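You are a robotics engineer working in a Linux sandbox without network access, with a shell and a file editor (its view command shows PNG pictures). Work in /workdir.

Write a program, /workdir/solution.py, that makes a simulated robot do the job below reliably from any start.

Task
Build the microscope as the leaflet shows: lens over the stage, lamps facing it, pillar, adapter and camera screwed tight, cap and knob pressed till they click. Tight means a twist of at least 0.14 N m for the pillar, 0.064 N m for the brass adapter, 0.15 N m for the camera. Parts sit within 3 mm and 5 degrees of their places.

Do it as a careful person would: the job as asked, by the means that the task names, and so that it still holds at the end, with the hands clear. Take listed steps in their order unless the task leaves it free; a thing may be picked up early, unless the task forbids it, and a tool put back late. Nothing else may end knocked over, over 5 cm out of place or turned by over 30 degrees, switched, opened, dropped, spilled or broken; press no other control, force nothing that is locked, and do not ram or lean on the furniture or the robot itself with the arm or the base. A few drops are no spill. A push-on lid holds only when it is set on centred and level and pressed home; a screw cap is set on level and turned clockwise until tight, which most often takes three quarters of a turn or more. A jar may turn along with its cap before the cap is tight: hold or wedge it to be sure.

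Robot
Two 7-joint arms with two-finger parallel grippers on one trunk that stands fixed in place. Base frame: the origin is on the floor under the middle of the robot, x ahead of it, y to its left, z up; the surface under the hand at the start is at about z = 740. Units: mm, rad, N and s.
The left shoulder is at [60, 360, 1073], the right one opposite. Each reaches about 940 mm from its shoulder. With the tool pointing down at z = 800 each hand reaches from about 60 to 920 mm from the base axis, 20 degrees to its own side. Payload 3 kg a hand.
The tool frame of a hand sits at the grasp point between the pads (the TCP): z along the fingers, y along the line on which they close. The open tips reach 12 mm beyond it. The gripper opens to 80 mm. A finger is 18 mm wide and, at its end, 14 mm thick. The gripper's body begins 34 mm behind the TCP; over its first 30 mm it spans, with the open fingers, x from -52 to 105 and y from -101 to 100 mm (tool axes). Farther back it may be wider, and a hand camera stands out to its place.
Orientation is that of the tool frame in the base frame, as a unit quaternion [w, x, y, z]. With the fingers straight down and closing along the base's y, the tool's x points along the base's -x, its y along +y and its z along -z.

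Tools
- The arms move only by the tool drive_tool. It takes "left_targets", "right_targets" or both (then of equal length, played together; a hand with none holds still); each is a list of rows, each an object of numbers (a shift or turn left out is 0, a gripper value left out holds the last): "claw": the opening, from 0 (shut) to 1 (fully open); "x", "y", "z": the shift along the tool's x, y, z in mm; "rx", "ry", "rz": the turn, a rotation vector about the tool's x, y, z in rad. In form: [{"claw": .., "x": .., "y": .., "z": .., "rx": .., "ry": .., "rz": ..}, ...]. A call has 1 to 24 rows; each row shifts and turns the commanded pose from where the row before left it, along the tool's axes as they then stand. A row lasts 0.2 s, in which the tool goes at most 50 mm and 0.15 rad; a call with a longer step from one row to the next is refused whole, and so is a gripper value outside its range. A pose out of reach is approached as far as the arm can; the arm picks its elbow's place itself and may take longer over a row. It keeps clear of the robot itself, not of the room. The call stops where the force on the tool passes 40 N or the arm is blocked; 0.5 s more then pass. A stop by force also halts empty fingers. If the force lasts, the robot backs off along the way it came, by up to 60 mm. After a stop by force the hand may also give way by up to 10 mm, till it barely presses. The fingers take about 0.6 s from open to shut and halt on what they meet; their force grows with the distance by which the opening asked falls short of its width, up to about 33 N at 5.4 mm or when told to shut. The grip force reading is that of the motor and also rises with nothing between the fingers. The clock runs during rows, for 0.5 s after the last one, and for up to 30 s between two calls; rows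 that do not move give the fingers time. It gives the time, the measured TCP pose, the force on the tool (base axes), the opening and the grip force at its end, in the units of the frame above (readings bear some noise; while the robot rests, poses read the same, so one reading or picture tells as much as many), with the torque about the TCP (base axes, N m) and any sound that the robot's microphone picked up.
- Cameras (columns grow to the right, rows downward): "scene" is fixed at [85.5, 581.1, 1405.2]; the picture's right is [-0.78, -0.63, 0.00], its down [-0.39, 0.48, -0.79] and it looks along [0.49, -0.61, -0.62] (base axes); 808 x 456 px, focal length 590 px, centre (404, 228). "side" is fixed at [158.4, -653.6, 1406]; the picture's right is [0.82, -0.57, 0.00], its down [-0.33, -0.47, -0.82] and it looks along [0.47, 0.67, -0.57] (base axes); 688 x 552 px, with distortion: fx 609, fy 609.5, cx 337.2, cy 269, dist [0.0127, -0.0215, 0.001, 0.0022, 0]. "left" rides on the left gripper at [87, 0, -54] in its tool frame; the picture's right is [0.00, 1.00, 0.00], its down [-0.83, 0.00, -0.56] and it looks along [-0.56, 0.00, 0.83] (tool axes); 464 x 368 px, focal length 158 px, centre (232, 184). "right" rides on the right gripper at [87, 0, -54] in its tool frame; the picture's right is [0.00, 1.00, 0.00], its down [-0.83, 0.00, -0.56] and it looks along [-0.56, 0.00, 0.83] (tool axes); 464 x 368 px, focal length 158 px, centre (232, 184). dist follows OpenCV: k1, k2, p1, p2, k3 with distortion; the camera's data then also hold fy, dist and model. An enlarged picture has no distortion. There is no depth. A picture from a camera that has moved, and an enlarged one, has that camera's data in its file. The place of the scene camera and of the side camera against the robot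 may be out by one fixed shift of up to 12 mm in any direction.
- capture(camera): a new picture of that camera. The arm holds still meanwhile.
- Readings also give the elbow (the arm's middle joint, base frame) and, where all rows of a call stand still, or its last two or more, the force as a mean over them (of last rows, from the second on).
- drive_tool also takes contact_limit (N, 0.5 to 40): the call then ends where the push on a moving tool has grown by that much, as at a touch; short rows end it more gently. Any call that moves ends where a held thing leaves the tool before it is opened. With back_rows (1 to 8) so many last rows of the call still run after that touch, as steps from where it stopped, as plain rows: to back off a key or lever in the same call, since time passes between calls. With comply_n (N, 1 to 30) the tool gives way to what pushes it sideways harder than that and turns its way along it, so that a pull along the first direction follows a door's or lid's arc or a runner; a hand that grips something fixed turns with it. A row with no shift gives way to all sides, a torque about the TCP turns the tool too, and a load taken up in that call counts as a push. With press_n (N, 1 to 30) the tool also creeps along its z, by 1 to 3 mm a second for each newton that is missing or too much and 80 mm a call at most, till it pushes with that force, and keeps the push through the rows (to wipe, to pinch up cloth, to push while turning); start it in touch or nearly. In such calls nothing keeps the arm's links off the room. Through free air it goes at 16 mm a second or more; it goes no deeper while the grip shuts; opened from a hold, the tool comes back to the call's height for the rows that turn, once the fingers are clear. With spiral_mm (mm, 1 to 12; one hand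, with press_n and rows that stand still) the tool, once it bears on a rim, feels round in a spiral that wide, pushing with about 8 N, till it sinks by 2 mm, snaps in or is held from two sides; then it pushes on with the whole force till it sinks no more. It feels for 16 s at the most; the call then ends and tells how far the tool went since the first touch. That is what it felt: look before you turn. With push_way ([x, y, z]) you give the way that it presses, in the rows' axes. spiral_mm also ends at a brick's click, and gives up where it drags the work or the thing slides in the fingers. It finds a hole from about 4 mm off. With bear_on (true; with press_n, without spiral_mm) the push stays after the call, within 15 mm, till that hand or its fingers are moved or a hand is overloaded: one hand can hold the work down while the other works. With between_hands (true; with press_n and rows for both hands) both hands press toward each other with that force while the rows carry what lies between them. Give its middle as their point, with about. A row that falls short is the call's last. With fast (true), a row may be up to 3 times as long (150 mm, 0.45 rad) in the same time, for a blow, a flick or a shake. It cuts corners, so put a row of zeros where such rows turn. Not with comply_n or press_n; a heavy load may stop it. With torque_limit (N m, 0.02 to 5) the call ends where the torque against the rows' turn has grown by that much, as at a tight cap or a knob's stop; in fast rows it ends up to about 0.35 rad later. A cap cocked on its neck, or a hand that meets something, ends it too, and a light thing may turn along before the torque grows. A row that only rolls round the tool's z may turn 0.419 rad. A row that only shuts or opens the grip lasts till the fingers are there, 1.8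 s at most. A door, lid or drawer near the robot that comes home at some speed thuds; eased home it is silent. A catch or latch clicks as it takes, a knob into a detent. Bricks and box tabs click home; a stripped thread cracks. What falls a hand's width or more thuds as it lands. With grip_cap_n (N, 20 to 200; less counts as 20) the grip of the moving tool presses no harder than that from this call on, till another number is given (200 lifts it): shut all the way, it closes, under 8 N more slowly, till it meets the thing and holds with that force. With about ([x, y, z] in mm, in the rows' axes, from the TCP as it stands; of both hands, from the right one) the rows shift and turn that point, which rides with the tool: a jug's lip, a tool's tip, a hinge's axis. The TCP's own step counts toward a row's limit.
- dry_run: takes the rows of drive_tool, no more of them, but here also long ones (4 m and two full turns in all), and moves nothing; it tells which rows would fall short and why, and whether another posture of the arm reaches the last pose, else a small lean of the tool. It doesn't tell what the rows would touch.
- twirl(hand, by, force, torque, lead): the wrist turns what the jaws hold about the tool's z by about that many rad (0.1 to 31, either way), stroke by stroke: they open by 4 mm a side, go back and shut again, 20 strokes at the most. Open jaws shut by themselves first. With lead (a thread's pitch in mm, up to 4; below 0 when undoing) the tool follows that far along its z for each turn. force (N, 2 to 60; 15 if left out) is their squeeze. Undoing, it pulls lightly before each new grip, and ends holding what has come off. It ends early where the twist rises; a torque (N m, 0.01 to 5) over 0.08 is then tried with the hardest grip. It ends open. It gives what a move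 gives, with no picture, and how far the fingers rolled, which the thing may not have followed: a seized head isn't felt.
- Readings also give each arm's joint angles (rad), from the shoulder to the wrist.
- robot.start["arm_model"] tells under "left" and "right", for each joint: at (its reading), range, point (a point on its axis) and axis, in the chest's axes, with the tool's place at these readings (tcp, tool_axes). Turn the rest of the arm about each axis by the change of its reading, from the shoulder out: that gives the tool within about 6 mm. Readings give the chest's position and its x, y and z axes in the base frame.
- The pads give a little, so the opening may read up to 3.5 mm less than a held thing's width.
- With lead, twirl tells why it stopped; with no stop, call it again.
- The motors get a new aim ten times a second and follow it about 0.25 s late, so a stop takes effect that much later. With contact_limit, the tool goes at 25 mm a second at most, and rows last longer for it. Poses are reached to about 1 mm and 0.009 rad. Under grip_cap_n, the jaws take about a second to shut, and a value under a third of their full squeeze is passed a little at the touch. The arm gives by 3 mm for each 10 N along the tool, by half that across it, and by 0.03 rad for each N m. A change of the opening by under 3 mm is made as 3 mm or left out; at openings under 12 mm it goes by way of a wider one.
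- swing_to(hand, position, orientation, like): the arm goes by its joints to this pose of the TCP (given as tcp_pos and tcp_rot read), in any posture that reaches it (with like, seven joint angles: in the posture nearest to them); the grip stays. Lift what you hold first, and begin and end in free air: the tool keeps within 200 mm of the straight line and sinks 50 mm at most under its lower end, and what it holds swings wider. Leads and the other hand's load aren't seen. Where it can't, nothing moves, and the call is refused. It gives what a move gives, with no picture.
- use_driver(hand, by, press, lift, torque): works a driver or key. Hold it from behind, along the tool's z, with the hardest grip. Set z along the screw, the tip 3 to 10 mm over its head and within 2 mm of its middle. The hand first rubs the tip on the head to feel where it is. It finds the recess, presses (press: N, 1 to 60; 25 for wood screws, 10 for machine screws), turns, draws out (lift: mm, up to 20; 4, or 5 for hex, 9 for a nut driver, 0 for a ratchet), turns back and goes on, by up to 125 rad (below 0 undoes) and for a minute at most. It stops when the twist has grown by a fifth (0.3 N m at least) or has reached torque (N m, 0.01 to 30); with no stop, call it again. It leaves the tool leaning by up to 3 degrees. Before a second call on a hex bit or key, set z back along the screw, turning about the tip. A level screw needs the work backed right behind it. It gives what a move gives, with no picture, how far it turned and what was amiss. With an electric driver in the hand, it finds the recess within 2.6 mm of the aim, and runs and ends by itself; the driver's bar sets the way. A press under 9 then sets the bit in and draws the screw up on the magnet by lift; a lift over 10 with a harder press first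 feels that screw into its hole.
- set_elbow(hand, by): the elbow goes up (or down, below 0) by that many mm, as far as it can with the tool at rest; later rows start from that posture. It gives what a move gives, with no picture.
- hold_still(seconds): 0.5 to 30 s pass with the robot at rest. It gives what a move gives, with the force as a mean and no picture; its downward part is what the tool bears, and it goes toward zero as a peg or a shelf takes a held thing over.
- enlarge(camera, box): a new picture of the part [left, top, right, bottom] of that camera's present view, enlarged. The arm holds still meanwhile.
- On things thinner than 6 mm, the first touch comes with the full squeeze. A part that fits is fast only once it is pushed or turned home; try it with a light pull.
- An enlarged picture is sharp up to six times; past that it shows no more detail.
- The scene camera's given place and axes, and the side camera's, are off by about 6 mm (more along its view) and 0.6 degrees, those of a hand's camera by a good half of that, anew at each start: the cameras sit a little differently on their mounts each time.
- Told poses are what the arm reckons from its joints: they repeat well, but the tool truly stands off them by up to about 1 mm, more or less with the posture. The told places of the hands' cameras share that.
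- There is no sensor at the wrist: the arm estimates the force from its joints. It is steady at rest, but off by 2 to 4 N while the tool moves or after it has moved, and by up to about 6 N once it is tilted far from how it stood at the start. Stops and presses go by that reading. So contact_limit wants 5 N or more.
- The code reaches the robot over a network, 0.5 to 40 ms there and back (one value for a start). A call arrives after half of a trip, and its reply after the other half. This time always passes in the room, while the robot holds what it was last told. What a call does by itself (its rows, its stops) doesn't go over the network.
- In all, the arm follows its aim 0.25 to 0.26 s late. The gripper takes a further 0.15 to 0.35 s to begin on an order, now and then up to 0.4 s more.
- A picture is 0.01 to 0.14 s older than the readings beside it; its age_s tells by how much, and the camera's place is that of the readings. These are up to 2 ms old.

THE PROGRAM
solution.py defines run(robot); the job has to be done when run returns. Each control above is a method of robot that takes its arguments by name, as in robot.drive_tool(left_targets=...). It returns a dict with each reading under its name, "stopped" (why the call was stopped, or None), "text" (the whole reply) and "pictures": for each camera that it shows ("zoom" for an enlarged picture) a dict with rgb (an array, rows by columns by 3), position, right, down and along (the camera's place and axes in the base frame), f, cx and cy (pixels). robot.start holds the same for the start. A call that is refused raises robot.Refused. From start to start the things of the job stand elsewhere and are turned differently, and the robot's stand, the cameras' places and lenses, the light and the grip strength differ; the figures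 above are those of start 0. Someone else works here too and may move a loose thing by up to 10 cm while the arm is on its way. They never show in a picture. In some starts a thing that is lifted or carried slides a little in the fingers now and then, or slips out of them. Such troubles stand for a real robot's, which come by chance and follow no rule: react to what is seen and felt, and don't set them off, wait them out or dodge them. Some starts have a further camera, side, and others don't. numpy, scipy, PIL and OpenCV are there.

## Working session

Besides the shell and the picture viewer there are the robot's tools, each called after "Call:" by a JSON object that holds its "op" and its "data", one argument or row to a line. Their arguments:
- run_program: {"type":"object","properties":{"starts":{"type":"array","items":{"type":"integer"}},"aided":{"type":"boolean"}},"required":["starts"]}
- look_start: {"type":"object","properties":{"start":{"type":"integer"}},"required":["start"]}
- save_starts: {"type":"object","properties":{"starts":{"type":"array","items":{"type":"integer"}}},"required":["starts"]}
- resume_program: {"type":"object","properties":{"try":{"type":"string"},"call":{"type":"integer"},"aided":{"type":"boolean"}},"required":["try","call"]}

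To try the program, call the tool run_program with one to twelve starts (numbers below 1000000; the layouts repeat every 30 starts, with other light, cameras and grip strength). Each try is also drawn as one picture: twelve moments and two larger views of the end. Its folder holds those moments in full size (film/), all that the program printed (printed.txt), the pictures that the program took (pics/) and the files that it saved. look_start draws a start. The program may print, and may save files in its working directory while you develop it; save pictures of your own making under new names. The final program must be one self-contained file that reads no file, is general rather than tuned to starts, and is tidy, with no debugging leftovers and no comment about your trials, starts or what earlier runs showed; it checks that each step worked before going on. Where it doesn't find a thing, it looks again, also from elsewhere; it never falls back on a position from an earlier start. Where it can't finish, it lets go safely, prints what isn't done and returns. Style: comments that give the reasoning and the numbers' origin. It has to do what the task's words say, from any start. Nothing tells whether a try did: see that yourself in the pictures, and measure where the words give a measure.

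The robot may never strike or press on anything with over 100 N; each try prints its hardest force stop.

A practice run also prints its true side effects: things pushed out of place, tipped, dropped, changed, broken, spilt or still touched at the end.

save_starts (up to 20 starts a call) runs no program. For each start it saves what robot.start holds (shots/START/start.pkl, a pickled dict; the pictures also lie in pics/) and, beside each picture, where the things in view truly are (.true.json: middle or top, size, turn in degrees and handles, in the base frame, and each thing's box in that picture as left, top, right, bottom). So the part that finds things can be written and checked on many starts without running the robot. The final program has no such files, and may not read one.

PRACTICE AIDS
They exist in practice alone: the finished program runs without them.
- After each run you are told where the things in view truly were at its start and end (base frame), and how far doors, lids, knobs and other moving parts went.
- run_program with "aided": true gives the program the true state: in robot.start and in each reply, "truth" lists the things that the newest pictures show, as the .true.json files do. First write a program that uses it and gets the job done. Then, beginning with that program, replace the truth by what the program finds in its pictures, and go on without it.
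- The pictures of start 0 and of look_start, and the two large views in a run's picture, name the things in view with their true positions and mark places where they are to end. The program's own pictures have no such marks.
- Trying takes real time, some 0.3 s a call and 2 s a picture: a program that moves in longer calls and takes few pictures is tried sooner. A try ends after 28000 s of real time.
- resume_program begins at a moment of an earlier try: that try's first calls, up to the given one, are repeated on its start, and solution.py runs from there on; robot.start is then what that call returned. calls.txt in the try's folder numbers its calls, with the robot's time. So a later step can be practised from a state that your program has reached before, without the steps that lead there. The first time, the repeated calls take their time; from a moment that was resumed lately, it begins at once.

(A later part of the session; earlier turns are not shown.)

```bash
cd /workdir; cat src/l_steps.py src/n_insert.py src/o_run.py
```

```text
# ----------------------------------------------------------------------------
# The leaflet's steps
# ----------------------------------------------------------------------------

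RIDERS = (FOCUS_ARM, *OPTICS)  # the focus arm swings freely about the pillar, and the optics with it
# Heights over the seat at which these may be left to slide home, where the hand can't go any lower.
SLIDES = {SLEEVE: (0, 10, 20, 30), LAMP: (0, 3, 6), FOCUS_ARM: (0, 49, 52, 55)}
# A part on a thread is turned with that push till the twist has grown by that much, and then on by the finish.
Thread = collections.namedtuple("Thread", "length turns push twist finish")


class Step:
    """A part and its seat in the frame of its mate. Entry is the height over the seat at which the two first meet;
    click is the force that presses the part home."""

    def __init__(self, part, mate, seat, entry, click=None, thread=None):
        self.part, self.mate, self.offset, self.entry, self.click, self.thread = part, mate, seat, entry, click, thread
        self.free = part.model.round or bool(thread)  # it may sit at any yaw
        # Under this height it can be let go: the focus arm with half its collar on, the others with little to fall.
        self.caught = entry - 25 if part.model is FOCUS_ARM else min(entry - 2, 30)
        self.fast = False  # it has clicked or come tight
        self.turned = 0.0  # how far it has been screwed on

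    @property
    def seat(self):
        return self.mate.pose @ self.offset

    def seat_near(self, at):
        """The seat, turned to the yaw of the given pose if that is free."""
        seat = self.seat
        return pose(seat[:3, 3], shortest_turn(at[:3, 2], seat[:3, 2]) @ at[:3, :3]) if self.free else seat

    def likely(self):
        """The poses in which the part may be found on its mate."""
        places = [(0, yaw) for yaw in ([0] if self.part.model.round else range(-45, 46, 9))]
        if self.part.model is FOCUS_ARM:  # it may stick anywhere on its way down
            places += itertools.product(range(8, 89, 8), (0, -8, 8))
        return [self.seat @ pose(height * Z, turn(Z * yaw * DEG)) for height, yaw in places]

    def places(self, grip):
        """Options for docks at the seat. On the focus arm the pads close across the arm, so that they centre it."""
        model, seat = self.part.model, self.seat
        yaws = range(0, 360, 15) if self.free else [0]
        if self.free and model in RIDERS:
            yaws = 90 - heading(grip.tool[:3, 1]) / DEG + np.array([0, 180])
        return [(seat @ pose(height * Z, turn(Z * yaw * DEG)), grip, 0.4 * i)
                for yaw in yaws for i, height in enumerate(SLIDES.get(model, [0])) if grip.builds]

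    def misfit(self):
        """How the part lies to its seat: off the axis, above it, and the angle. The focus arm's swing is left out."""
        model, seat = self.part.model, self.seat
        off = max((inverse(seat) @ twin for twin in twins(model, self.part.pose)), key=lambda t: t[2, 2])
        angle = angle_between(off[:3, 2], Z) if self.free or model is FOCUS_ARM else pose_gap(np.eye(4), off)[1]
        shift = apply(off, model.middle * Z) - model.middle * Z
        return math.hypot(shift[0], shift[1]), shift[2], angle

    def engaged(self):
        """Whether the part is on its mate, if perhaps not home."""
        aside, above, angle = self.misfit()
        return aside < 3 + self.part.model.radius * angle / 2 and -4 < above < self.caught and angle < 8 * DEG


def leaflet_steps(bench):
    """The leaflet's order. The seats follow from the parts' sizes, the threads' turns from their length and pitch.

    The lens turns in its ring unless it is pushed down, by 0.011 N m for each newton: 27 N hold it against
    0.3 N m, twice what the camera needs, and beyond that it slips, which spares the threads. So do the pads on the
    pillar, at about 0.4 N m. The finish makes up for the 10 degrees by which the arm overruns a stop (0.25 s at
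    0.7 rad/s) and then turns back; on the optics also for the 25 degrees over which their threads come tight."""
    foot, part = bench.foot, {p.name: p for p in bench.parts}
    lamps = sorted((p for p in bench.parts if p.model is LAMP), key=lambda p: 0 if p.pose is None else -p.middle[1])
    pillar, fine = part["pillar"], Thread(2, 3, 27, 0.18, 40 * DEG)
    return [Step(part["disc"], foot, pose(-4.7 * Z), 4.7),
            *[Step(lamp, foot, pose((0, side * SOCKET_Y, 1.5), turn(-side * 90 * DEG * Z)), 13.5)
              for lamp, side in zip(lamps, (1, -1))],
            Step(part["knob"], foot, pose((*SHAFT, 2)), 9, click=18),
            Step(pillar, foot, pose((PILLAR_X, 0, 4)), 11.6, thread=Thread(6, 4, 12, 0.3, 18 * DEG)),
            Step(part["sleeve"], pillar, np.eye(4), 178),
            Step(part["focus arm"], pillar, pose(70 * Z), 108),
            Step(part["cap"], pillar, pose(170 * Z), 8, click=20),
            Step(part["lens"], part["focus arm"], pose((-PILLAR_X, 0, RING_TOP - 55)), 55),
            Step(part["adapter"], part["lens"], pose(67 * Z), 6, thread=fine),
            Step(part["camera"], part["adapter"], pose(30 * Z), 6, thread=fine)]
# ----------------------------------------------------------------------------
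# Putting a part in, pressing it and screwing it tight
# ----------------------------------------------------------------------------

HOVER = 14.0  # how far over its mate a part is held while both are measured
SHORT = 20 * DEG  # a stroke that ends sooner has met the twist at once


def seat_in_sight(bench, hand, step):
    """The seat as the hand's camera shows it. One view of a small part serves for this moment only."""
    mate, known = step.mate, step.mate.pose
    bench.refit(mate, [snap(hand, apply(step.seat, circle(8) * 15 + step.entry * Z), 35)])
    seat = step.seat_near(step.part.pose)
    if mate is not bench.foot:
        mate.pose = known
    return seat


def insert(bench, hand, step):
    """Line the held part up over its mate by sight, and lower it by feel."""
    part, over = step.part, pose((step.entry + HOVER) * Z)
    for _ in range(5):
        dock = carry(hand, step.places(hand.dock.grip))
        if check_hold(bench, hand):
            continue
        depth = step.thread.length if step.thread else (inverse(step.seat) @ dock.at)[2, 3]
        hand.move(step.seat_near(dock.at) @ over @ inverse(hand.hold))
        if step.thread:  # begin with a long stroke, so that the thread has caught before the fingers open
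            hand.follow(arc(hand, part.pose, stroke_ends(hand, dock.at)[1]))
        for _ in range(3):
            if slid := check_hold(bench, hand):
                break
            seat = seat_in_sight(bench, hand, step)
            error, _ = pose_gap(part.pose, seat @ over)
            hand.move(seat @ over @ inverse(hand.hold))
            if error < 3:
                break
        if not slid and lower(hand, step, seat, depth):
            return
        hand.back_off()
    raise Trouble(f"the {part.name} does not go in")


def lower(hand, step, seat, depth):
    """Lower the part till it is that high over its seat, or till it clicks. Where it bears on a rim, feel for the
    hole. Gives whether it got there."""
    axis, clicks = seat[:3, 2], hand.rig.clicks

    def there():
        step.fast |= bool(step.click) and hand.rig.clicks > clicks
        off = (inverse(seat) @ step.part.pose)[:3, 3]
        return step.fast if step.click else -3 < off[2] - depth < 2 and math.hypot(off[0], off[1]) < 5

    for force in (step.click or TOUCH) + np.array([0, 5, 0]):
        # Aim a little too deep, so that the touch ends the move, unless the fingers would meet something there.
        drop = (inverse(seat) @ hand.aim @ hand.hold)[2, 3] - depth + (0 if step.part.model in SLIDES else 2.5)
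        hand.move(shifted(hand.aim, -axis * drop), step=4, contact_limit=TOUCH)
        if there():
            break
        if not hand.drive([{}] * 3, hand.pose, press_n=float(force), spiral_mm=4,
                          push_way=(-axis @ hand.aim[:3, :3]).tolist()):
            # With no stop the robot goes on aiming as deep as it pressed.
            hand.move(shifted(hand.aim, axis * GIVE * force), linger=2)
            hand.aim = hand.pose
        if there():
            break
    return there()


def arc(hand, frame, angle, advance=0.0):
    """The tool's path as it turns about a frame's z (anticlockwise) and sinks along it."""
    count = max(1, math.ceil(abs(angle) / ROW_TURN))
    return [frame @ pose(-Z * advance * share, turn(Z * angle * share)) @ inverse(frame) @ hand.aim
            for share in np.arange(1, count + 1) / count]


def turning_opening(hand):
    """The camera's corners need the full opening to pass between the fingers."""
    return hand.dock.grip.width + 10 if hand.held.model.round else FULL_OPENING


def stroke_ends(hand, at):
    """How far the hand is to turn about the part's axis, clockwise (below 0) and back. On the focus arm the pads
    have to open and shut more across the arm than along it, or they would send it swinging."""
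    things, grip, model, ends = hand.rig.known(but=[hand.held]), hand.dock.grip, hand.held.model, []
    low, high = hand.arm.low[6] + 0.1, hand.arm.high[6] - 0.1  # of the wrist's roll
    facing = wrap(heading((at @ grip.tool)[:3, 1]) - math.pi / 2, math.pi) if model in RIDERS else 0
    for way in (-1, 1):
        span = (45 if model in RIDERS else 90) * DEG - way * facing
        angles, q = way * np.linspace(0, max(span, 0), 10), hand.posture
        tools = [at @ pose(rotation=turn(Z * angle)) @ grip.tool for angle in angles]
        room = np.minimum(*[hand.room(tools, things, width) for width in (turning_opening(hand), grip.width)])
        ends.append(0.0)
        for angle, tool, gap in zip(angles, tools, room):
            q = hand.arm.follow(q, [tool]) if gap > 3 else None
            if q is None or hand.arm_room(q, things)[0] < 5 or not low < q[0, 6] < high:
                break
            q, ends[-1] = q[0], angle
    return ends


def screw(bench, hand, step):
    """Turn the part on in light strokes till the thread's turns are done, and then tight in short, firm ones.

    The torque is only estimated from the joints, so a stroke may stop without cause or miss the twist, and the signs
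    are counted. Three early stops show the thread's end as well as the number of turns does, and two more, from firm
    strokes, that it has seated. After a stop the robot turns back a little, which eases the thread again; so the
    last strokes have no limit but the slip of the pads, or of the lens in its ring."""
    part, thread = step.part, step.thread
    frame = pose(part.pose[:3, 3], step.seat_near(part.pose)[:3, :3])
    axis, whole = frame[:3, 2], thread.turns * 2 * math.pi
    low, high = stroke_ends(hand, frame)
    if high - low < 2 * SHORT:
        raise Trouble(f"there is no room to turn the {part.name}")
    held, yaw, most = inverse(frame) @ hand.pose, 0.0, max(step.turned, whole) + whole
    signs, owed, force = 0, thread.finish, thread.push
    while owed > 0:
        if step.turned > most:
            raise Trouble(f"the {part.name} does not come tight")
        if yaw - low < SHORT:
            frame, yaw = grip_anew(bench, hand, frame, yaw, low, high)
            held = hand.dock.grip.tool
        signs = max(signs, 3 * (step.turned > whole + 0.5))
        firm, last = signs >= 3, signs >= 5
        stroke = min(yaw - low, owed + 3 * DEG if last else 2 * SHORT if firm else math.pi)
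        try:
            if firm:
                push(hand, axis, force)
            else:
                hand.move(shifted(hand.aim, -axis * GIVE * 5))
            pivot = pose((hand.aim @ inverse(held))[:3, 3], frame[:3, :3])  # the arm's bend doesn't turn along
            stop = hand.follow(arc(hand, pivot, -stroke, thread.length * stroke / whole),
                               **{} if last else {"torque_limit": thread.twist if firm else 0.3})
        except Bump:  # the push and the jolt of a stroke have added up to the robot's limit, and it has backed off
            stop, owed, force = None, thread.finish, max(force - 1, 0.85 * thread.push)
        now = inverse(frame) @ hand.pose @ inverse(held)
        done = wrap(yaw - heading(now[:3, 0]) - 2) + 2
        if stop is not None and last:
            owed -= done
        elif stop is not None:
            signs = signs + (firm or done < SHORT) if stop else max(signs - 1, 0)
        if step.turned < whole:
            frame = shifted(frame, -axis * thread.length * done / whole)
        yaw, step.turned = yaw - done, step.turned + max(done, 0.05)
        with contextlib.suppress(Bump):  # unloaded and back on the axis, but no higher than the pads have slid down
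            hand.move(frame @ pose(min(now[2, 3], 0) * Z, turn(Z * yaw)) @ held, linger=1)
    step.fast = True


def grip_anew(bench, hand, frame, yaw, low, high):
    """Let go at that yaw about the frame's z, turn back and take hold again. Gives the new frame and yaw.

    Once let go, a part on the focus arm may swing aside and spin, and the open fingers would sweep it away. So the
    hand goes over it first, and brings it back afterward. Along the arm, only the whole foot can have shifted."""
    part, grip, drift = hand.held, hand.dock.grip, np.zeros(3)
    release_seated(hand, turning_opening(hand))
    if part.model in RIDERS:
        sight_rider(bench, hand, part)
        drift = frame[:3, :2] @ apply(inverse(frame), part.middle)[:2]
        drift *= np.linalg.norm(drift) > 1.5  # less is within the error of one view
    faces = heading((inverse(frame) @ part.pose)[:3, 0])
    start = high if part.model.round else low + SHORT + (faces - low - SHORT) % (math.pi / 2)
    there, turned = shifted(frame, drift), pose(rotation=turn(Z * start)) @ grip.tool
    if drift.any():
        hand.move(shifted(hand.aim, drift))
    hand.follow(arc(hand, there, start - yaw))
    hand.move(there @ turned)
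    hand.shut_on(grip.width)
    if not -4.5 < hand.width - grip.width < 3:
        raise Trouble(f"the fingers missed the {part.name}")
    hand.held, hand.hold = part, inverse(grip.tool)
    if drift.any():
        along = bench.foot.pose[:3, 0]
        frame = shifted(frame, along * (drift @ along))
        hand.move(frame @ turned, step=2)
    return frame, start


def sight_rider(bench, hand, part):
    """Measure a part on the focus arm between the open fingers; the lamps stop it within 15 mm to either side."""
    hand.rig.rest()
    model, before, spread = part.model, part.pose, (2.5, 2.5, 1.5, 0.02, 0.02, 0.06)
    views = [snap(hand, apply(before, model.shell), 25)]
    if fit_edges(part, views, bench.scenery(), spread, (6, 2, *FINE))[0] < SURE + 0.15:
        guesses = [model.changed(before, np.r_[bench.foot.pose[:3, 1] * aside, before[:3, 2] * yaw * DEG])
                   for aside in range(-15, 16, 5) for yaw in ([0] if model.round else range(-45, 45, 15))]
        if bench.best_fit(part, [part.pose] + guesses, views, spread) < 0.8 * SURE:
            part.pose = before
            raise Trouble(f"the {part.name} has swung out of the fingers")
# ----------------------------------------------------------------------------
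# The job
# ----------------------------------------------------------------------------

def swing_of(bench):
    """The angle about the pillar by which the focus arm's ring is off the stage."""
    ring = apply(inverse(bench.foot.pose) @ bench.focus_arm.pose, (-PILLAR_X, 0, RING_TOP))
    return math.atan2(-ring[1], PILLAR_X - ring[0])


def carry_riders(bench, motion):
    """Follow a motion of the focus arm with all that is built on it."""
    for rider in {*bench.fixed, bench.focus_arm}:
        if rider.model in RIDERS:
            rider.pose = motion @ rider.pose


def hang_focus_arm(bench, swing):
    """Follow the focus arm to its place at that swing. A measured tilt is too rough to turn a thread about, so it
    takes the one that the play of its collar gives it: 1.1 mm over the collar's height of 33.5 mm."""
    collar = bench.foot.pose @ pose((PILLAR_X, 0, 74), turn(Z * swing))
    carry_riders(bench, collar @ pose((0.55, 0, 0.6), turn(-Y * 1.1 / 33.5)) @ inverse(bench.focus_arm.pose))


def centre_lens(bench, hand):
    """Swing the focus arm over the stage by the part that is still in the fingers. The arm may lag by the lens's play
    in its ring, so the hand goes on by half of that."""
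    pivot, angle, play = bench.focus_arm.pose[:3, 3], swing_of(bench), 1.2 / PILLAR_X
    if abs(angle) > play / 2:
        wanted, farther = (pose(pivot, turn(-(angle + math.copysign(extra, angle)) * Z)) @ pose(-pivot)
                           for extra in (0, play / 2))
        carry_riders(bench, wanted)
        hand.move(farther @ hand.pose, step=2, linger=2)


def measure_swing(bench, hand):
    """Find how far the focus arm has swung. The lamps stop the lens at about ten degrees; only if the arm isn't
    within that is it sought all round, in wider pictures, and then measured again."""
    arm = bench.focus_arm
    for border, reach in ((18, 15), (90, 96), (18, 15)):
        views, foot_views = close_ups(hand, arm, border, also=bench.foot)
        bench.refit(bench.foot, foot_views)
        before = arm.pose
        guesses = [before @ pose(rotation=turn(Z * angle * DEG)) for angle in range(-reach, reach + 1, 3)]
        share = bench.best_fit(arm, guesses, views, (1.5, 1.5, 1, 0.015, 0.015, 0.02))
        swing, arm.pose = swing_of(bench), before
        if share > SURE:
            hang_focus_arm(bench, swing)
            if reach == 15:
                return
    raise Trouble("the focus arm is not on the pillar as it should be")


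def survey(bench, hand):
    """After trouble, the foot may have been shoved and the focus arm swung."""
    bench.refit(bench.foot, close_ups(hand, bench.foot, 40), shoves=(7, 15, 24, 34, 45))
    if bench.focus_arm in bench.fixed:
        measure_swing(bench, hand)


def fault(bench, step, attempt):
    """What is amiss with a step, if anything. The task allows 3 mm and 5 degrees. Each part that goes on the focus arm
    swings it a little, so it is centred closely only with the last, at first to half of what is allowed."""
    part, (aside, above, angle) = step.part, step.misfit()
    if aside > 2.5 or abs(above) > 2.5 or angle > 4.5 * DEG:
        return f"the {part.name} is not in its place"
    if (step.click or step.thread) and not step.fast:
        return f"the {part.name} is not fast"
    allowed = 5 if part.model is not CAMERA else 1.4 if attempt < 5 else 2.2
    if part.model in RIDERS and abs(swing_of(bench)) * PILLAR_X > allowed:
        return "the lens is not over the stage"
    return None


def inspect(bench, hand, step, attempt):
    """Look at the part on its mate from two sides."""
    part, model = step.part, step.part.model
    if model in RIDERS:
        measure_swing(bench, hand)
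    if pose_gap(part.pose, step.seat_near(part.pose))[0] > 6 and model is not FOCUS_ARM:  # it has slid or swung there
        part.pose = step.seat_near(part.pose)
    views, mate_views = close_ups(hand, part, also=step.mate)
    bench.refit(step.mate, mate_views)
    if bench.best_fit(part, [part.pose, step.seat_near(part.pose)], views,
                      np.repeat([2, min(0.05, 2 / model.radius)], 3)) < SURE:
        raise Trouble(f"the {part.name} does not show in its place")
    aside, above, angle = step.misfit()
    print(f"The {part.name} is {aside:.1f} mm aside, {above:.1f} mm above and {angle / DEG:.1f} degrees off its seat.")
    if amiss := fault(bench, step, attempt):
        raise Trouble(amiss)
    if model.round:  # its yaw doesn't show, and its tilt is known better from its seat
        part.pose = pose(part.middle, step.seat[:3, :3]) @ pose(-model.middle)
    elif model is FOCUS_ARM:
        hang_focus_arm(bench, swing_of(bench))


def fit_part(bench, step):
    """Put the part in, or go on with it where it is on its mate already. Gives the hand that did it."""
    part, again = step.part, step.engaged()
    if again:
        if step.thread:  # a thread holds it straight
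            part.pose = pose(part.middle, step.seat_near(part.pose)[:3, :3]) @ pose(-part.model.middle)
        hand = regrip(bench, step)
    else:
        step.fast, step.turned, hand = False, 0.0, fetch(bench, step)
        insert(bench, hand, step)
    try:
        if step.thread and not step.fast:
            screw(bench, hand, step)
        elif again and not step.fast and not lower(hand, step, step.seat_near(part.pose), 0):
            raise Trouble(f"the {part.name} does not go home")
        if part.model in RIDERS:
            with contextlib.suppress(Bump):  # the inspection will tell what has come of it
                centre_lens(bench, hand)
    finally:
        let_go(hand, release_seated)
    if part.model in SLIDES:
        part.pose = step.seat_near(part.pose)
    return hand


def build_in(bench, step, attempt):
    """Do a step and check it. One that was done before is only checked."""
    part, hand = step.part, nearer_hands(bench.rig, step.seat[:3, 3])[0]
    if part in bench.fixed:
        bench.fixed.remove(part)
    else:
        if attempt:
            survey(bench, hand)
        part.likely = step.likely()
        locate(bench, part)
        if fault(bench, step, attempt):
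            hand = fit_part(bench, step)
    inspect(bench, hand, step, attempt)
    part.margin = 1.0
    bench.fixed.append(part)
    for either in bench.rig.hands:
        either.mishaps.clear()


def tighten_again(bench, part):
    """Jolts from screwing the optics may ease the pillar's thread, so it gets one more stroke, of half the angle over
    which it seats. The cap would only spin, so the pillar is taken aslant, midway between focus arm and cap."""
    seated, stroke = part.pose, 12 * DEG
    aslant = [Grip(pose(138 * Z, tool_axes(0, -tilt * DEG)), 25) for tilt in (60, 68, 75)]
    options = [(seated @ pose(rotation=turn(Z * yaw * DEG)), grip, 0) for yaw in range(0, 360, 5) for grip in aslant]
    found = [dock for hand in nearer_hands(bench.rig, part.middle) for dock in docks(hand, part, options, lift=False)
             if find_dock(hand, part, dock.at @ pose(rotation=turn(-Z * stroke)), dock.grip, lift=False)]
    if not found:
        raise no_way(bench, part)
    # A way in from the side is preferred, as from above the hand's camera sees little but the cap.
    dock = max(found, key=lambda dock: math.dist(dock.empty[0][:2, 3], part.middle[:2]) > 25)
    dock.hand.other.park()
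    try:
        take(bench, part, dock)
        dock.hand.follow(arc(dock.hand, pose(part.middle, seated[:3, :3]), -stroke))
    finally:
        if dock.hand.held:
            let_go(dock.hand)
        part.pose = seated


def free_hands(bench, steps):
    """After trouble: leave a part that is on its mate there, and put any other down; at last just where it is."""
    for hand, step in itertools.product(bench.rig.hands, steps):
        if hand.held is step.part and step.mate in bench.fixed and step.engaged():
            let_go(hand, release_seated)
        for _ in range(3):
            if hand.held is step.part:
                with contextlib.suppress(Trouble):
                    lay_aside(bench, hand)
        if hand.held is step.part:
            hand.move(shifted(hand.aim, (TABLE_HEIGHT - hand.aim[2, 3]) * Z), step=5, contact_limit=TOUCH)
            let_go(hand)


def persist(bench, steps, work, tries=9):
    """Try the work, with empty hands, till it goes without trouble. Gives whether it did."""
    for attempt in range(tries):
        try:
            free_hands(bench, steps)
            work(attempt)
            return True
        except Trouble as trouble:
            print(f"Trouble: {trouble}.")
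    return False


def build(bench, steps):
    """All steps in their order, up to the first that can't be done. The focus arm follows the pillar's last stroke,
    and the lamps only stand in their sockets, where a swinging lens may hit them; so these get a second look."""
    lamps, pillar, camera = ([step for step in steps if step.part.model is model] for model in (LAMP, PILLAR, CAMERA))
    for step in steps:
        if step in pillar:
            persist(bench, steps, lambda _: clear_behind_foot(bench))
        if not persist(bench, steps, functools.partial(build_in, bench, step)):
            return
    if not persist(bench, steps, lambda _: tighten_again(bench, pillar[0].part), tries=3):
        print("Not done: the pillar was screwed tight, but it could not be tried once more at the end.")
    for step in camera + lamps + camera:
        persist(bench, steps, functools.partial(build_in, bench, step))


def run(robot):
    bench = Bench(Rig(robot))
    if not persist(bench, [], functools.partial(explore, bench)):
        print("Not done: the kit was not found, and nothing was built.")
        return
    steps = leaflet_steps(bench)
    build(bench, steps)
    persist(bench, steps, lambda _: [hand.park() for hand in bench.rig.hands])
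    left = [step.part.name for step in steps if step.part not in bench.fixed]
    print(f"Not done: {', '.join(left)}." if left else "The microscope is built.")
```

```bash
cd /workdir; ls runs/062_start367; ls runs/062_start367/pics | wc -l; head -c 1500 runs/062_start367/calls.txt; wc -l runs/062_start367/calls.txt; for d in runs/057_* runs/058_*; do echo $d $(grep -c Trouble $d/printed.txt) $(grep Trouble $d/printed.txt | grep -v "not over the stage" | cut -c10-70 | tr '\n' '|'); done
```

```text
calls.txt
film
film.png
pics
printed.txt
solution.py
626
1 2.6 s swing_to
2 3.5 s swing_to
3 5.3 s swing_to
4 6.4 s hold_still
5 6.4 s capture
6 8.1 s swing_to
7 10.6 s swing_to
8 11.7 s hold_still
9 11.7 s capture
10 14.8 s swing_to
11 15.9 s hold_still
12 15.9 s enlarge
13 18.9 s swing_to
14 20.0 s hold_still
15 20.0 s enlarge
16 20.0 s enlarge
17 22.6 s swing_to
18 23.9 s swing_to
19 25.0 s hold_still
20 25.0 s enlarge
21 27.7 s swing_to
22 28.8 s hold_still
23 28.8 s enlarge
24 30.9 s swing_to
25 32.0 s hold_still
26 32.0 s enlarge
27 33.9 s swing_to
28 35.0 s hold_still
29 35.0 s enlarge
30 36.3 s swing_to
31 37.4 s hold_still
32 37.4 s enlarge
33 39.5 s swing_to
34 40.6 s hold_still
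35 40.6 s enlarge
36 42.5 s swing_to
37 43.6 s hold_still
38 43.6 s enlarge
39 46.2 s swing_to
40 47.3 s hold_still
41 47.3 s enlarge
42 48.5 s swing_to
43 49.6 s hold_still
44 49.6 s enlarge
45 52.5 s swing_to
46 53.6 s hold_still
47 53.6 s enlarge
48 54.9 s swing_to
49 56.0 s hold_still
50 56.0 s enlarge
51 58.1 s swing_to
52 59.3 s swing_to
53 61.4 s swing_to
54 63.2 s swing_to
55 64.3 s hold_still
56 64.3 s enlarge
57 66.5 s swing_to
58 67.6 s hold_still
59 67.6 s enlarge
60 67.6 s enlarge
61 70.2 s swing_to
62 71.5 s swing_to
63 72.6 s hold_still
64 72.6 s enlarge
65 75.4 s swing_to
66 76.5 s hold_still
67 76.5 s enlarge
68 78.4 s swing_to
69 79.5 s hold_still
70 79.5 s enlarge
71 81.5 s swing_to
72 82.6 s hold_still
73 82.6 s enlarge
74 84.1 s swing_to
75 85.2 s hold_still
76 85.2 s enlarge
77 87.3 s swing_to
78 88.4 s hold_still
79 88.4 s e1780 runs/062_start367/calls.txt
runs/057_start301 0
runs/057_start304 3 the lens slipped out of the right hand.|it doesn't show how the lens lies in the fingers.|
runs/057_start306 2 the right hand ran into something.|
runs/057_start308 2 the focus arm is not where it was.|
runs/057_start309 2 the cap slipped out of the right hand.|
runs/057_start310 4 the lens slipped out of the right hand.|
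runs/057_start312 4 the camera is not where it was.|
runs/057_start313 2 the lamp does not show in its place.|the lamp does not show in its place.|
runs/057_start314 2 the knob is not where it was.|the sleeve slipped out of the left hand.|
runs/057_start315 2
runs/057_start316 3 the knob slipped out of the left hand.|the lens slipped out of the right hand.|
runs/057_start317 1
runs/058_start319 1 the camera is not where it was.|
runs/058_start321 3 it doesn't show how the focus arm lies in the fingers.|
runs/058_start323 1
runs/058_start324 4
runs/058_start325 2
runs/058_start326 8 the knob has slid in the fingers.|the knob is not where it was.|the knob is not where it was.|the knob has slid in the fingers.|the fingers closed on something other than the knob.|the right hand ran into something.|
runs/058_start327 5 the knob is not where it was.|
runs/058_start328 3 there is no way to take the lamp.|the lens slipped out of the right hand.|the adapter is not where it was.|
runs/058_start329 9 the pillar slipped out of the left hand.|the pillar does not go in.|the pillar does not go in.|the pillar does not go in.|the pillar does not go in.|the pillar does not go in.|the pillar does not go in.|the pillar does not go in.|the pillar does not go in.|
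runs/058_start330 2 the lamp is not where it was.|
runs/058_start333 3
runs/058_start337 1
```

```bash
cd /workdir; ls runs/062_start367/pics | head -20; ls runs/062_start367/pics | tail -4; cat runs/062_start367/pics/$(ls runs/062_start367/pics | grep json | sed -n 20p); echo; awk '{print $4}' runs/062_start367/calls.txt | sort | uniq -c; cat src/f_hand.py
```

```text
000_left.json
000_left.png
000_right.json
000_right.png
000_scene.json
000_scene.png
000_side.json
000_side.png
006_left.json
006_left.png
011_right.json
011_right.png
015_zoom.json
015_zoom.png
018_zoom.json
018_zoom.png
019_zoom.json
019_zoom.png
024_zoom.json
024_zoom.png
995_zoom.json
995_zoom.png
999_zoom.json
999_zoom.png
{"position": [432.8, -19.8, 1058.6], "right": [0.5218, 0.8531, 0.0025], "down": [0.7643, -0.4688, 0.4427], "along": [0.3788, -0.2292, -0.8966], "f": 466.4, "cx": 242.3, "cy": 217.9, "age_s": 0.048}
      2 capture
    886 drive_tool
    307 enlarge
    299 hold_still
    286 swing_to
# ----------------------------------------------------------------------------
# Moving the arms. The robot keeps clear of itself only, so each move is checked
# here against all that is known to stand in the room.
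# ----------------------------------------------------------------------------

FREE_AIR = 25.0  # room kept around a swinging hand, whose path is known only roughly
HORIZON = 60.0   # room beyond this is not told apart
ROW_SHIFT, ROW_TURN, ROWS = 40.0, 0.14, 24  # just under what drive_tool takes
PARKING = {"left": (400, 500, 1150), "right": (400, -500, 1150)}  # out of the other hand's way and view
# The robot's platform with its mast and the two arms' bases.
TRUNK = Model([Box((-200, 190), (-520, 520), (0, 745), BLACK), Cylinder(90, 740, 1800, BLACK, frame=pose((-50, 0, 0)))]
              + [Cylinder(190, 740, 1000, LIGHT, frame=pose((60, y, 0))) for y in (360, -360)])


class Trouble(Exception):
    """Something went wrong that a new look and a new try may mend."""


class Refusal(Trouble):
    """The robot would not take a call, and nothing has moved."""


class Bump(Trouble):
    """The robot ended a move because the force on the tool passed its limit."""


class Rig:
    """The robot, its newest readings, and the things in the room."""

    def __init__(self, robot):
        self.robot, self.reading = robot, dict(robot.start)
        self.random = np.random.default_rng(0)
        self.clicks = 0
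        self.things = [Thing("trunk", TRUNK, np.eye(4))]
        self.hands = left, right = Hand(self, "left"), Hand(self, "right")
        left.other, right.other = right, left

    def call(self, control, **arguments):
        try:
            reply = getattr(self.robot, control)(**arguments)
        except self.robot.Refused as reason:
            raise Refusal(f"{control} was refused: {reason}") from None
        self.reading.update(reply)
        self.clicks += bool(re.search(r"heard:.*(snap|click)", reply["text"]))
        for hand in self.hands:
            if hand.held:
                hand.held.pose = hand.pose @ hand.hold
        return reply

    def rest(self, seconds=0.6):
        """The arms settle within about a second of a move's last row."""
        self.call("hold_still", seconds=seconds)

    def known(self, but=()):
        return [thing for thing in self.things if thing.pose is not None and not thing.astray and thing not in but]


def room_left(points, wanted, tools, things):
    """For each tool pose, the least gap between the things and points that ride with the tool."""
    tools = np.asarray(tools)
    middle = (points.min(0) + points.max(0)) / 2
    reach = np.linalg.norm(points - middle, axis=1).max() + HORIZON
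    middles = tools[:, :3, :3] @ middle + tools[:, :3, 3]
    room = np.full(len(tools), HORIZON)
    for thing in things:
        near = (thing.distance(middles, 0) < reach) & (room > -10)
        if near.any():
            placed = points @ tools[near, :3, :3].transpose(0, 2, 1) + tools[near, None, :3, 3]
            room[near] = np.minimum(room[near], (thing.distance(placed, HORIZON) - wanted).min(1))
    return room


class Hand:
    """One arm with its gripper, its camera, and what it holds."""

    def __init__(self, rig, side):
        self.rig, self.side, self.sign, self.other = rig, side, 1 if side == "left" else -1, None
        chest = pose(rig.reading["chest position"], np.transpose(rig.reading["chest axes"]))
        self.arm = Arm(rig.reading["arm_model"][side], chest, self.sign)
        self.aim = self.pose              # the commanded pose, from which rows start
        self.wide = rig.reading["pictures"][side]                # the camera's data, not enlarged
        self.lens = inverse(self.pose) @ camera_pose(self.wide)  # its told pose in the tool frame
        self.mount = np.eye(4)            # its true pose in the told one
        self.cast = np.array([0, 0, 5.1])  # its colour cast and exposure, as MATERIALS counts them
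        self.held = self.hold = None      # the thing in the fingers, and its pose in the tool frame
        self.dock = None                  # where and how it was taken
        self.mishaps = []                 # tool poses at which taking or placing a thing has failed
        self.leaning = False              # the last move had the arm touch something

    def read(self, name):
        return np.array(self.rig.reading[f"{self.side}_{name}"], float)

    @property
    def pose(self):
        return pose(self.read("tcp_pos"), Rotation.from_quat(np.roll(self.read("tcp_rot"), -1)).as_matrix())

    @property
    def posture(self):
        return self.read("joint angles")

    @property
    def width(self):
        return float(self.read("width"))

    # ---- Room

    def body(self, tool=None, posture=None, opening=None):
        """The hand and the arm as things, as they stand or as they would."""
        _, (points,), (axes,) = self.arm.forward((self.posture if posture is None else posture)[None])
        shoulder, elbow, wrist, flange = points[[0, 3, 4, 6]]
        links = [Cylinder(2 * radius, -0.7 * radius, np.linalg.norm(b - a) + 0.7 * radius, LIGHT,
                          frame=pose(a, shortest_turn(Z, b - a)))
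                 for a, b, radius in ((shoulder, elbow, 80), (elbow, wrist, 80), (wrist, flange, 60),
                                      (wrist, wrist - 90 * self.sign * axes[5], 58))]
        shape = hand_shape(round(self.width if opening is None else opening))[0]
        return [Thing("hand", shape, self.pose if tool is None else tool), Thing("arm", Model(links), np.eye(4))]

    def obstacles(self):
        return self.rig.known(but=[self.held]) + self.other.body()

    def room(self, tools, things, opening=None, load=None):
        """The room left at each pose for the hand, and for a load given as (model, pose in the tool frame)."""
        _, points, wanted = hand_shape(round(self.width if opening is None else opening))
        room = room_left(points, wanted, tools, things)
        if load:
            room = np.minimum(room, room_left(apply(load[1], load[0].shell), 0.0, tools, things))
        return room

    def arm_room(self, postures, things):
        centres, radii = self.arm.links(np.asarray(postures))
        return np.min([(thing.distance(centres, 150) - radii).min(1) for thing in things], axis=0)

    @property
    def load(self):
        return (self.held.model, self.hold) if self.held else None

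    def way_out(self, tool, posture, way, things, opening=None, load=None):
        """The straight path from a pose into free air as (poses, postures), or None if it gets tighter on the way."""
        distances = np.r_[0:20:4, 20:330:12]
        path = np.array([shifted(tool, unit(way) * d) for d in distances])
        room = self.room(path, things, opening, load)
        free = np.flatnonzero(room >= FREE_AIR + 3)
        if not len(free) or room[:free[0] + 1].min() < min(room[0] - 0.7, 1.5):
            return None
        path = path[:free[0] + 1]
        postures = self.arm.follow(posture, path)
        if postures is None:
            return None
        arm_room = self.arm_room(postures, things)
        return (path, postures) if arm_room.min() > min(arm_room[0] - 3, 0) else None

    # ---- Moves

    def _order(self, control, aim, **arguments):
        """Send a move and keep track of where the robot aims. Raises on the stops that nobody asked for."""
        start, leant = self.pose, self.leaning
        reply = self.rig.call(control, **arguments)
        stop, self.leaning = reply["stopped"] or "", "leant on" in reply["text"]
        self.aim = self.pose if stop or "press_n" in arguments else aim
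        if self.held and ("left the tool" in stop or self.width < 0.5 * self.dock.grip.width):
            raise self.lose()
        if self.leaning and not leant:  # the way that it came is the only one known to be free
            self.mishaps.append(self.dock.at @ self.dock.grip.tool if self.held else self.pose)
            way = (start - self.pose)[:3, 3]
            self.move(shifted(self.pose, unit(way) * min(np.linalg.norm(way), 30)), step=10)
            raise Trouble(f"the {self.side} arm touched something")
        if "passed its limit" in stop or "blocked" in stop:
            raise Bump(f"the {self.side} hand ran into something")
        gap, twist = pose_gap(self.pose, self.aim)  # a firm push bends a stretched arm by over 20 mm
        if gap > 35 or "out of reach" in reply["text"] and (gap > 4 or twist > 0.05):
            self.aim = self.pose
            raise Trouble(f"the {self.side} hand fell {gap:.0f} mm short of its aim")
        return stop

    def lose(self):
        part, self.held = self.held, None
        part.astray = True
        return Trouble(f"the {part.name} slipped out of the {self.side} hand")

    def drive(self, rows, aim, **options):
        return self._order("drive_tool", aim, **{f"{self.side}_targets": rows}, **options)

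    def follow(self, path, **options):
        """Pass through poses that lie a row apart. Gives the reason if a limit ended the move."""
        for first in range(0, len(path), ROWS):
            poses = [self.aim, *path[first:first + ROWS]]
            steps = [inverse(a) @ b for a, b in zip(poses, poses[1:])]
            numbers = [np.r_[step[:3, 3], turn_vector(step[:3, :3])].round(5).tolist() for step in steps]
            rows = [dict(zip(("x", "y", "z", "rx", "ry", "rz"), row)) for row in numbers]
            stop = self.drive(rows, poses[-1], **options)
            if stop:
                return stop
        return ""

    def move(self, goal, step=ROW_SHIFT, linger=0, **options):
        """Go straight to a pose, and stay there for some rows."""
        start = self.aim
        shift, spin = goal[:3, 3] - start[:3, 3], turn_vector(start[:3, :3].T @ goal[:3, :3])
        count = max(1, math.ceil(np.linalg.norm(shift) / step), math.ceil(np.linalg.norm(spin) / ROW_TURN))

        def between(share):
            return pose(start[:3, 3] + share * shift, start[:3, :3] @ turn(share * spin))

        stop = self.follow([between(min(1, (i + 1) / count)) for i in range(count + linger)], **options)
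        if "row's line" in stop:  # after a touch the robot aims at the nearest point of its way
            self.aim = between((self.aim[:3, 3] - start[:3, 3]) @ shift / max(shift @ shift, 1e-6))
        return stop

    def grip(self, *openings):
        """Pass through openings. A knock of the fingers only halts them, and they would go on with the next move."""
        rows = [{"claw": float(np.clip(opening / FULL_OPENING, 0, 1))} for opening in openings]
        for _ in range(2):
            with contextlib.suppress(Bump):
                return self.drive(rows, self.aim)
            rows = rows[-1:]
        self.drive([{"claw": min(1.0, (self.width + 8) / FULL_OPENING)}], self.aim)
        raise Trouble(f"the {self.side} hand's fingers are blocked")

    def shut_on(self, width):
        """Shut in the least steps that the gripper makes, so that the first finger to touch doesn't knock the part."""
        self.grip(*[width + step for step in (6, 3, 0, -3) if width + step < self.width - 2], 0)

    def release(self, opening):
        """What is left of the arm's spring kicks the part, so it is kept caged between the pads for a moment."""
        width, self.held = self.width, None
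        self.grip(width - 3, width, width + 3)
        self.rig.rest()
        self.grip(max(opening, width + 6))

    def swing(self, tool, posture):
        quaternion = np.roll(Rotation.from_matrix(tool[:3, :3]).as_quat(), 1)
        self._order("swing_to", tool, hand=self.side, position=tool[:3, 3].tolist(), orientation=quaternion.tolist(),
                    like=posture.tolist())

    def back_off(self, first=Z):
        """Leave a tight place in a straight line, the given way if that is clear."""
        things, back = self.obstacles(), -self.aim[:3, 2]
        for way in (first, Z, back, Z + back, Z - X, -X, Z + Y, Z - Y, Y, -Y):
            found = np.linalg.norm(way) > 0.1 and self.way_out(self.aim, self.posture, way, things, load=self.load)
            if found:
                if len(found[0]) > 1:
                    self.move(found[0][-1], step=25)
                return
        self.move(shifted(self.aim, unit(first) * 60), step=10, contact_limit=10)

    def _leg(self, a, b, things, slack):
        """The way between two postures with all joints in step, as (poses, postures, room); None if it isn't clear."""
        postures = np.linspace(a, b, 3 + int(np.abs(b - a).max() / 0.05))
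        tools = self.arm.forward(postures)[0]
        if self.arm_room(postures, things).min() < slack[1]:
            return None
        room = self.room(tools, things, load=self.load)
        return (tools, postures, room) if room.min() >= slack[0] else None

    def _route(self, goal):
        """Clear legs to a posture, by A* over raised copies of both ends and random postures near them."""
        things, ends = self.obstacles(), np.array([self.posture, goal])
        tools = self.arm.forward(ends)[0]
        slack = (min(FREE_AIR - 5, self.room(tools, things, load=self.load).min() - 2),
                 min(10, self.arm_room(ends, things).min() - 5))
        stops = list(ends) + [self.parked()[1]]
        for tool, posture in zip(tools, ends):
            for way in (Z, Z - X):
                raised = self.arm.follow(posture, [shifted(tool, way * d) for d in (50, 110, 190)])
                stops += [] if raised is None else list(raised)
        for extra in (0, 40):
            blend = self.rig.random.uniform(size=(extra, 1))
            noise = self.rig.random.normal(size=(extra, 7)) * 0.35 - 0.25 * np.eye(7)[1]
            stops += list(np.clip(blend * ends[0] + (1 - blend) * ends[1] + noise, self.arm.low, self.arm.high))
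            queue, reached = [(0.0, 0.0, 0, 0)], {}
            while queue and 1 not in reached:
                _, cost, stop, before = heapq.heappop(queue)
                leg = stop not in reached and (stop == 0 or self._leg(stops[before], stops[stop], things, slack))
                if leg:
                    reached[stop] = reached[before] + [leg] if stop else []
                    for i, posture in enumerate(stops):
                        so_far = cost + np.linalg.norm(posture - stops[stop]) + 0.2
                        heapq.heappush(queue, (so_far + np.linalg.norm(goal - posture), so_far, i, stop))
            if 1 in reached:
                return reached[1]
        raise Trouble(f"no clear way for the {self.side} arm")

    def travel(self, tool, posture):
        """Go through free air to a pose, in swings so short that a straight path would be clear as well."""
        self.back_off()
        swings = []
        for tools, postures, room in self._route(posture):
            places, first = tools[:, :3, 3], 0
            while first < len(places) - 1:
                last = len(places) - 1
                while last > first + 1:
                    chord = np.linspace(places[first], places[last], last - first + 1)
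                    bulge = np.linalg.norm(places[first:last + 1] - chord, axis=1)
                    if (bulge < 0.7 * room[first:last + 1]).all():
                        break
                    last -= 1
                swings.append((tools[first + 1:last + 1], postures[last]))
                first = last
        swings[-1][0][-1] = tool  # the arm model is good to a millimetre only
        for tools, goal in swings:
            try:
                self.swing(tools[-1], goal)
            except Refusal:
                for waypoint in tools:
                    self.move(waypoint)

    @functools.lru_cache(maxsize=None)
    def parked(self):
        tool = pose(PARKING[self.side], tool_axes(0))
        return tool, self.arm.solve([tool])[0][0]

    def park(self):
        if pose_gap(self.pose, self.parked()[0])[0] > 20:
            self.travel(*self.parked())
```

```bash
cd /workdir; cat > /tmp/sheet.py <<'E'
import sys,glob,os
from PIL import Image, ImageDraw
d,a,b=sys.argv[1],int(sys.argv[2]),int(sys.argv[3])
fs=sorted(glob.glob(f'runs/{d}/pics/*.png'),key=lambda f:int(os.path.basename(f).split('_')[0]))
fs=[f for f in fs if a<=int(os.path.basename(f).split('_')[0])<=b]
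W,H,C=200,160,8
im=Image.new('RGB',(W*C,H*((len(fs)+C-1)//C)),'white')
dr=ImageDraw.Draw(im)
for i,f in enumerate(fs):
    p=Image.open(f).convert('RGB');p.thumbnail((W,H))
    im.paste(p,(i%C*W,i//C*H));dr.text((i%C*W+2,i//C*H+2),os.path.basename(f)[:-4],fill='red')
im.save('/tmp/sheet.png');print(len(fs))
E
python3 /tmp/sheet.py 062_start367 400 800
```

```text
39
```

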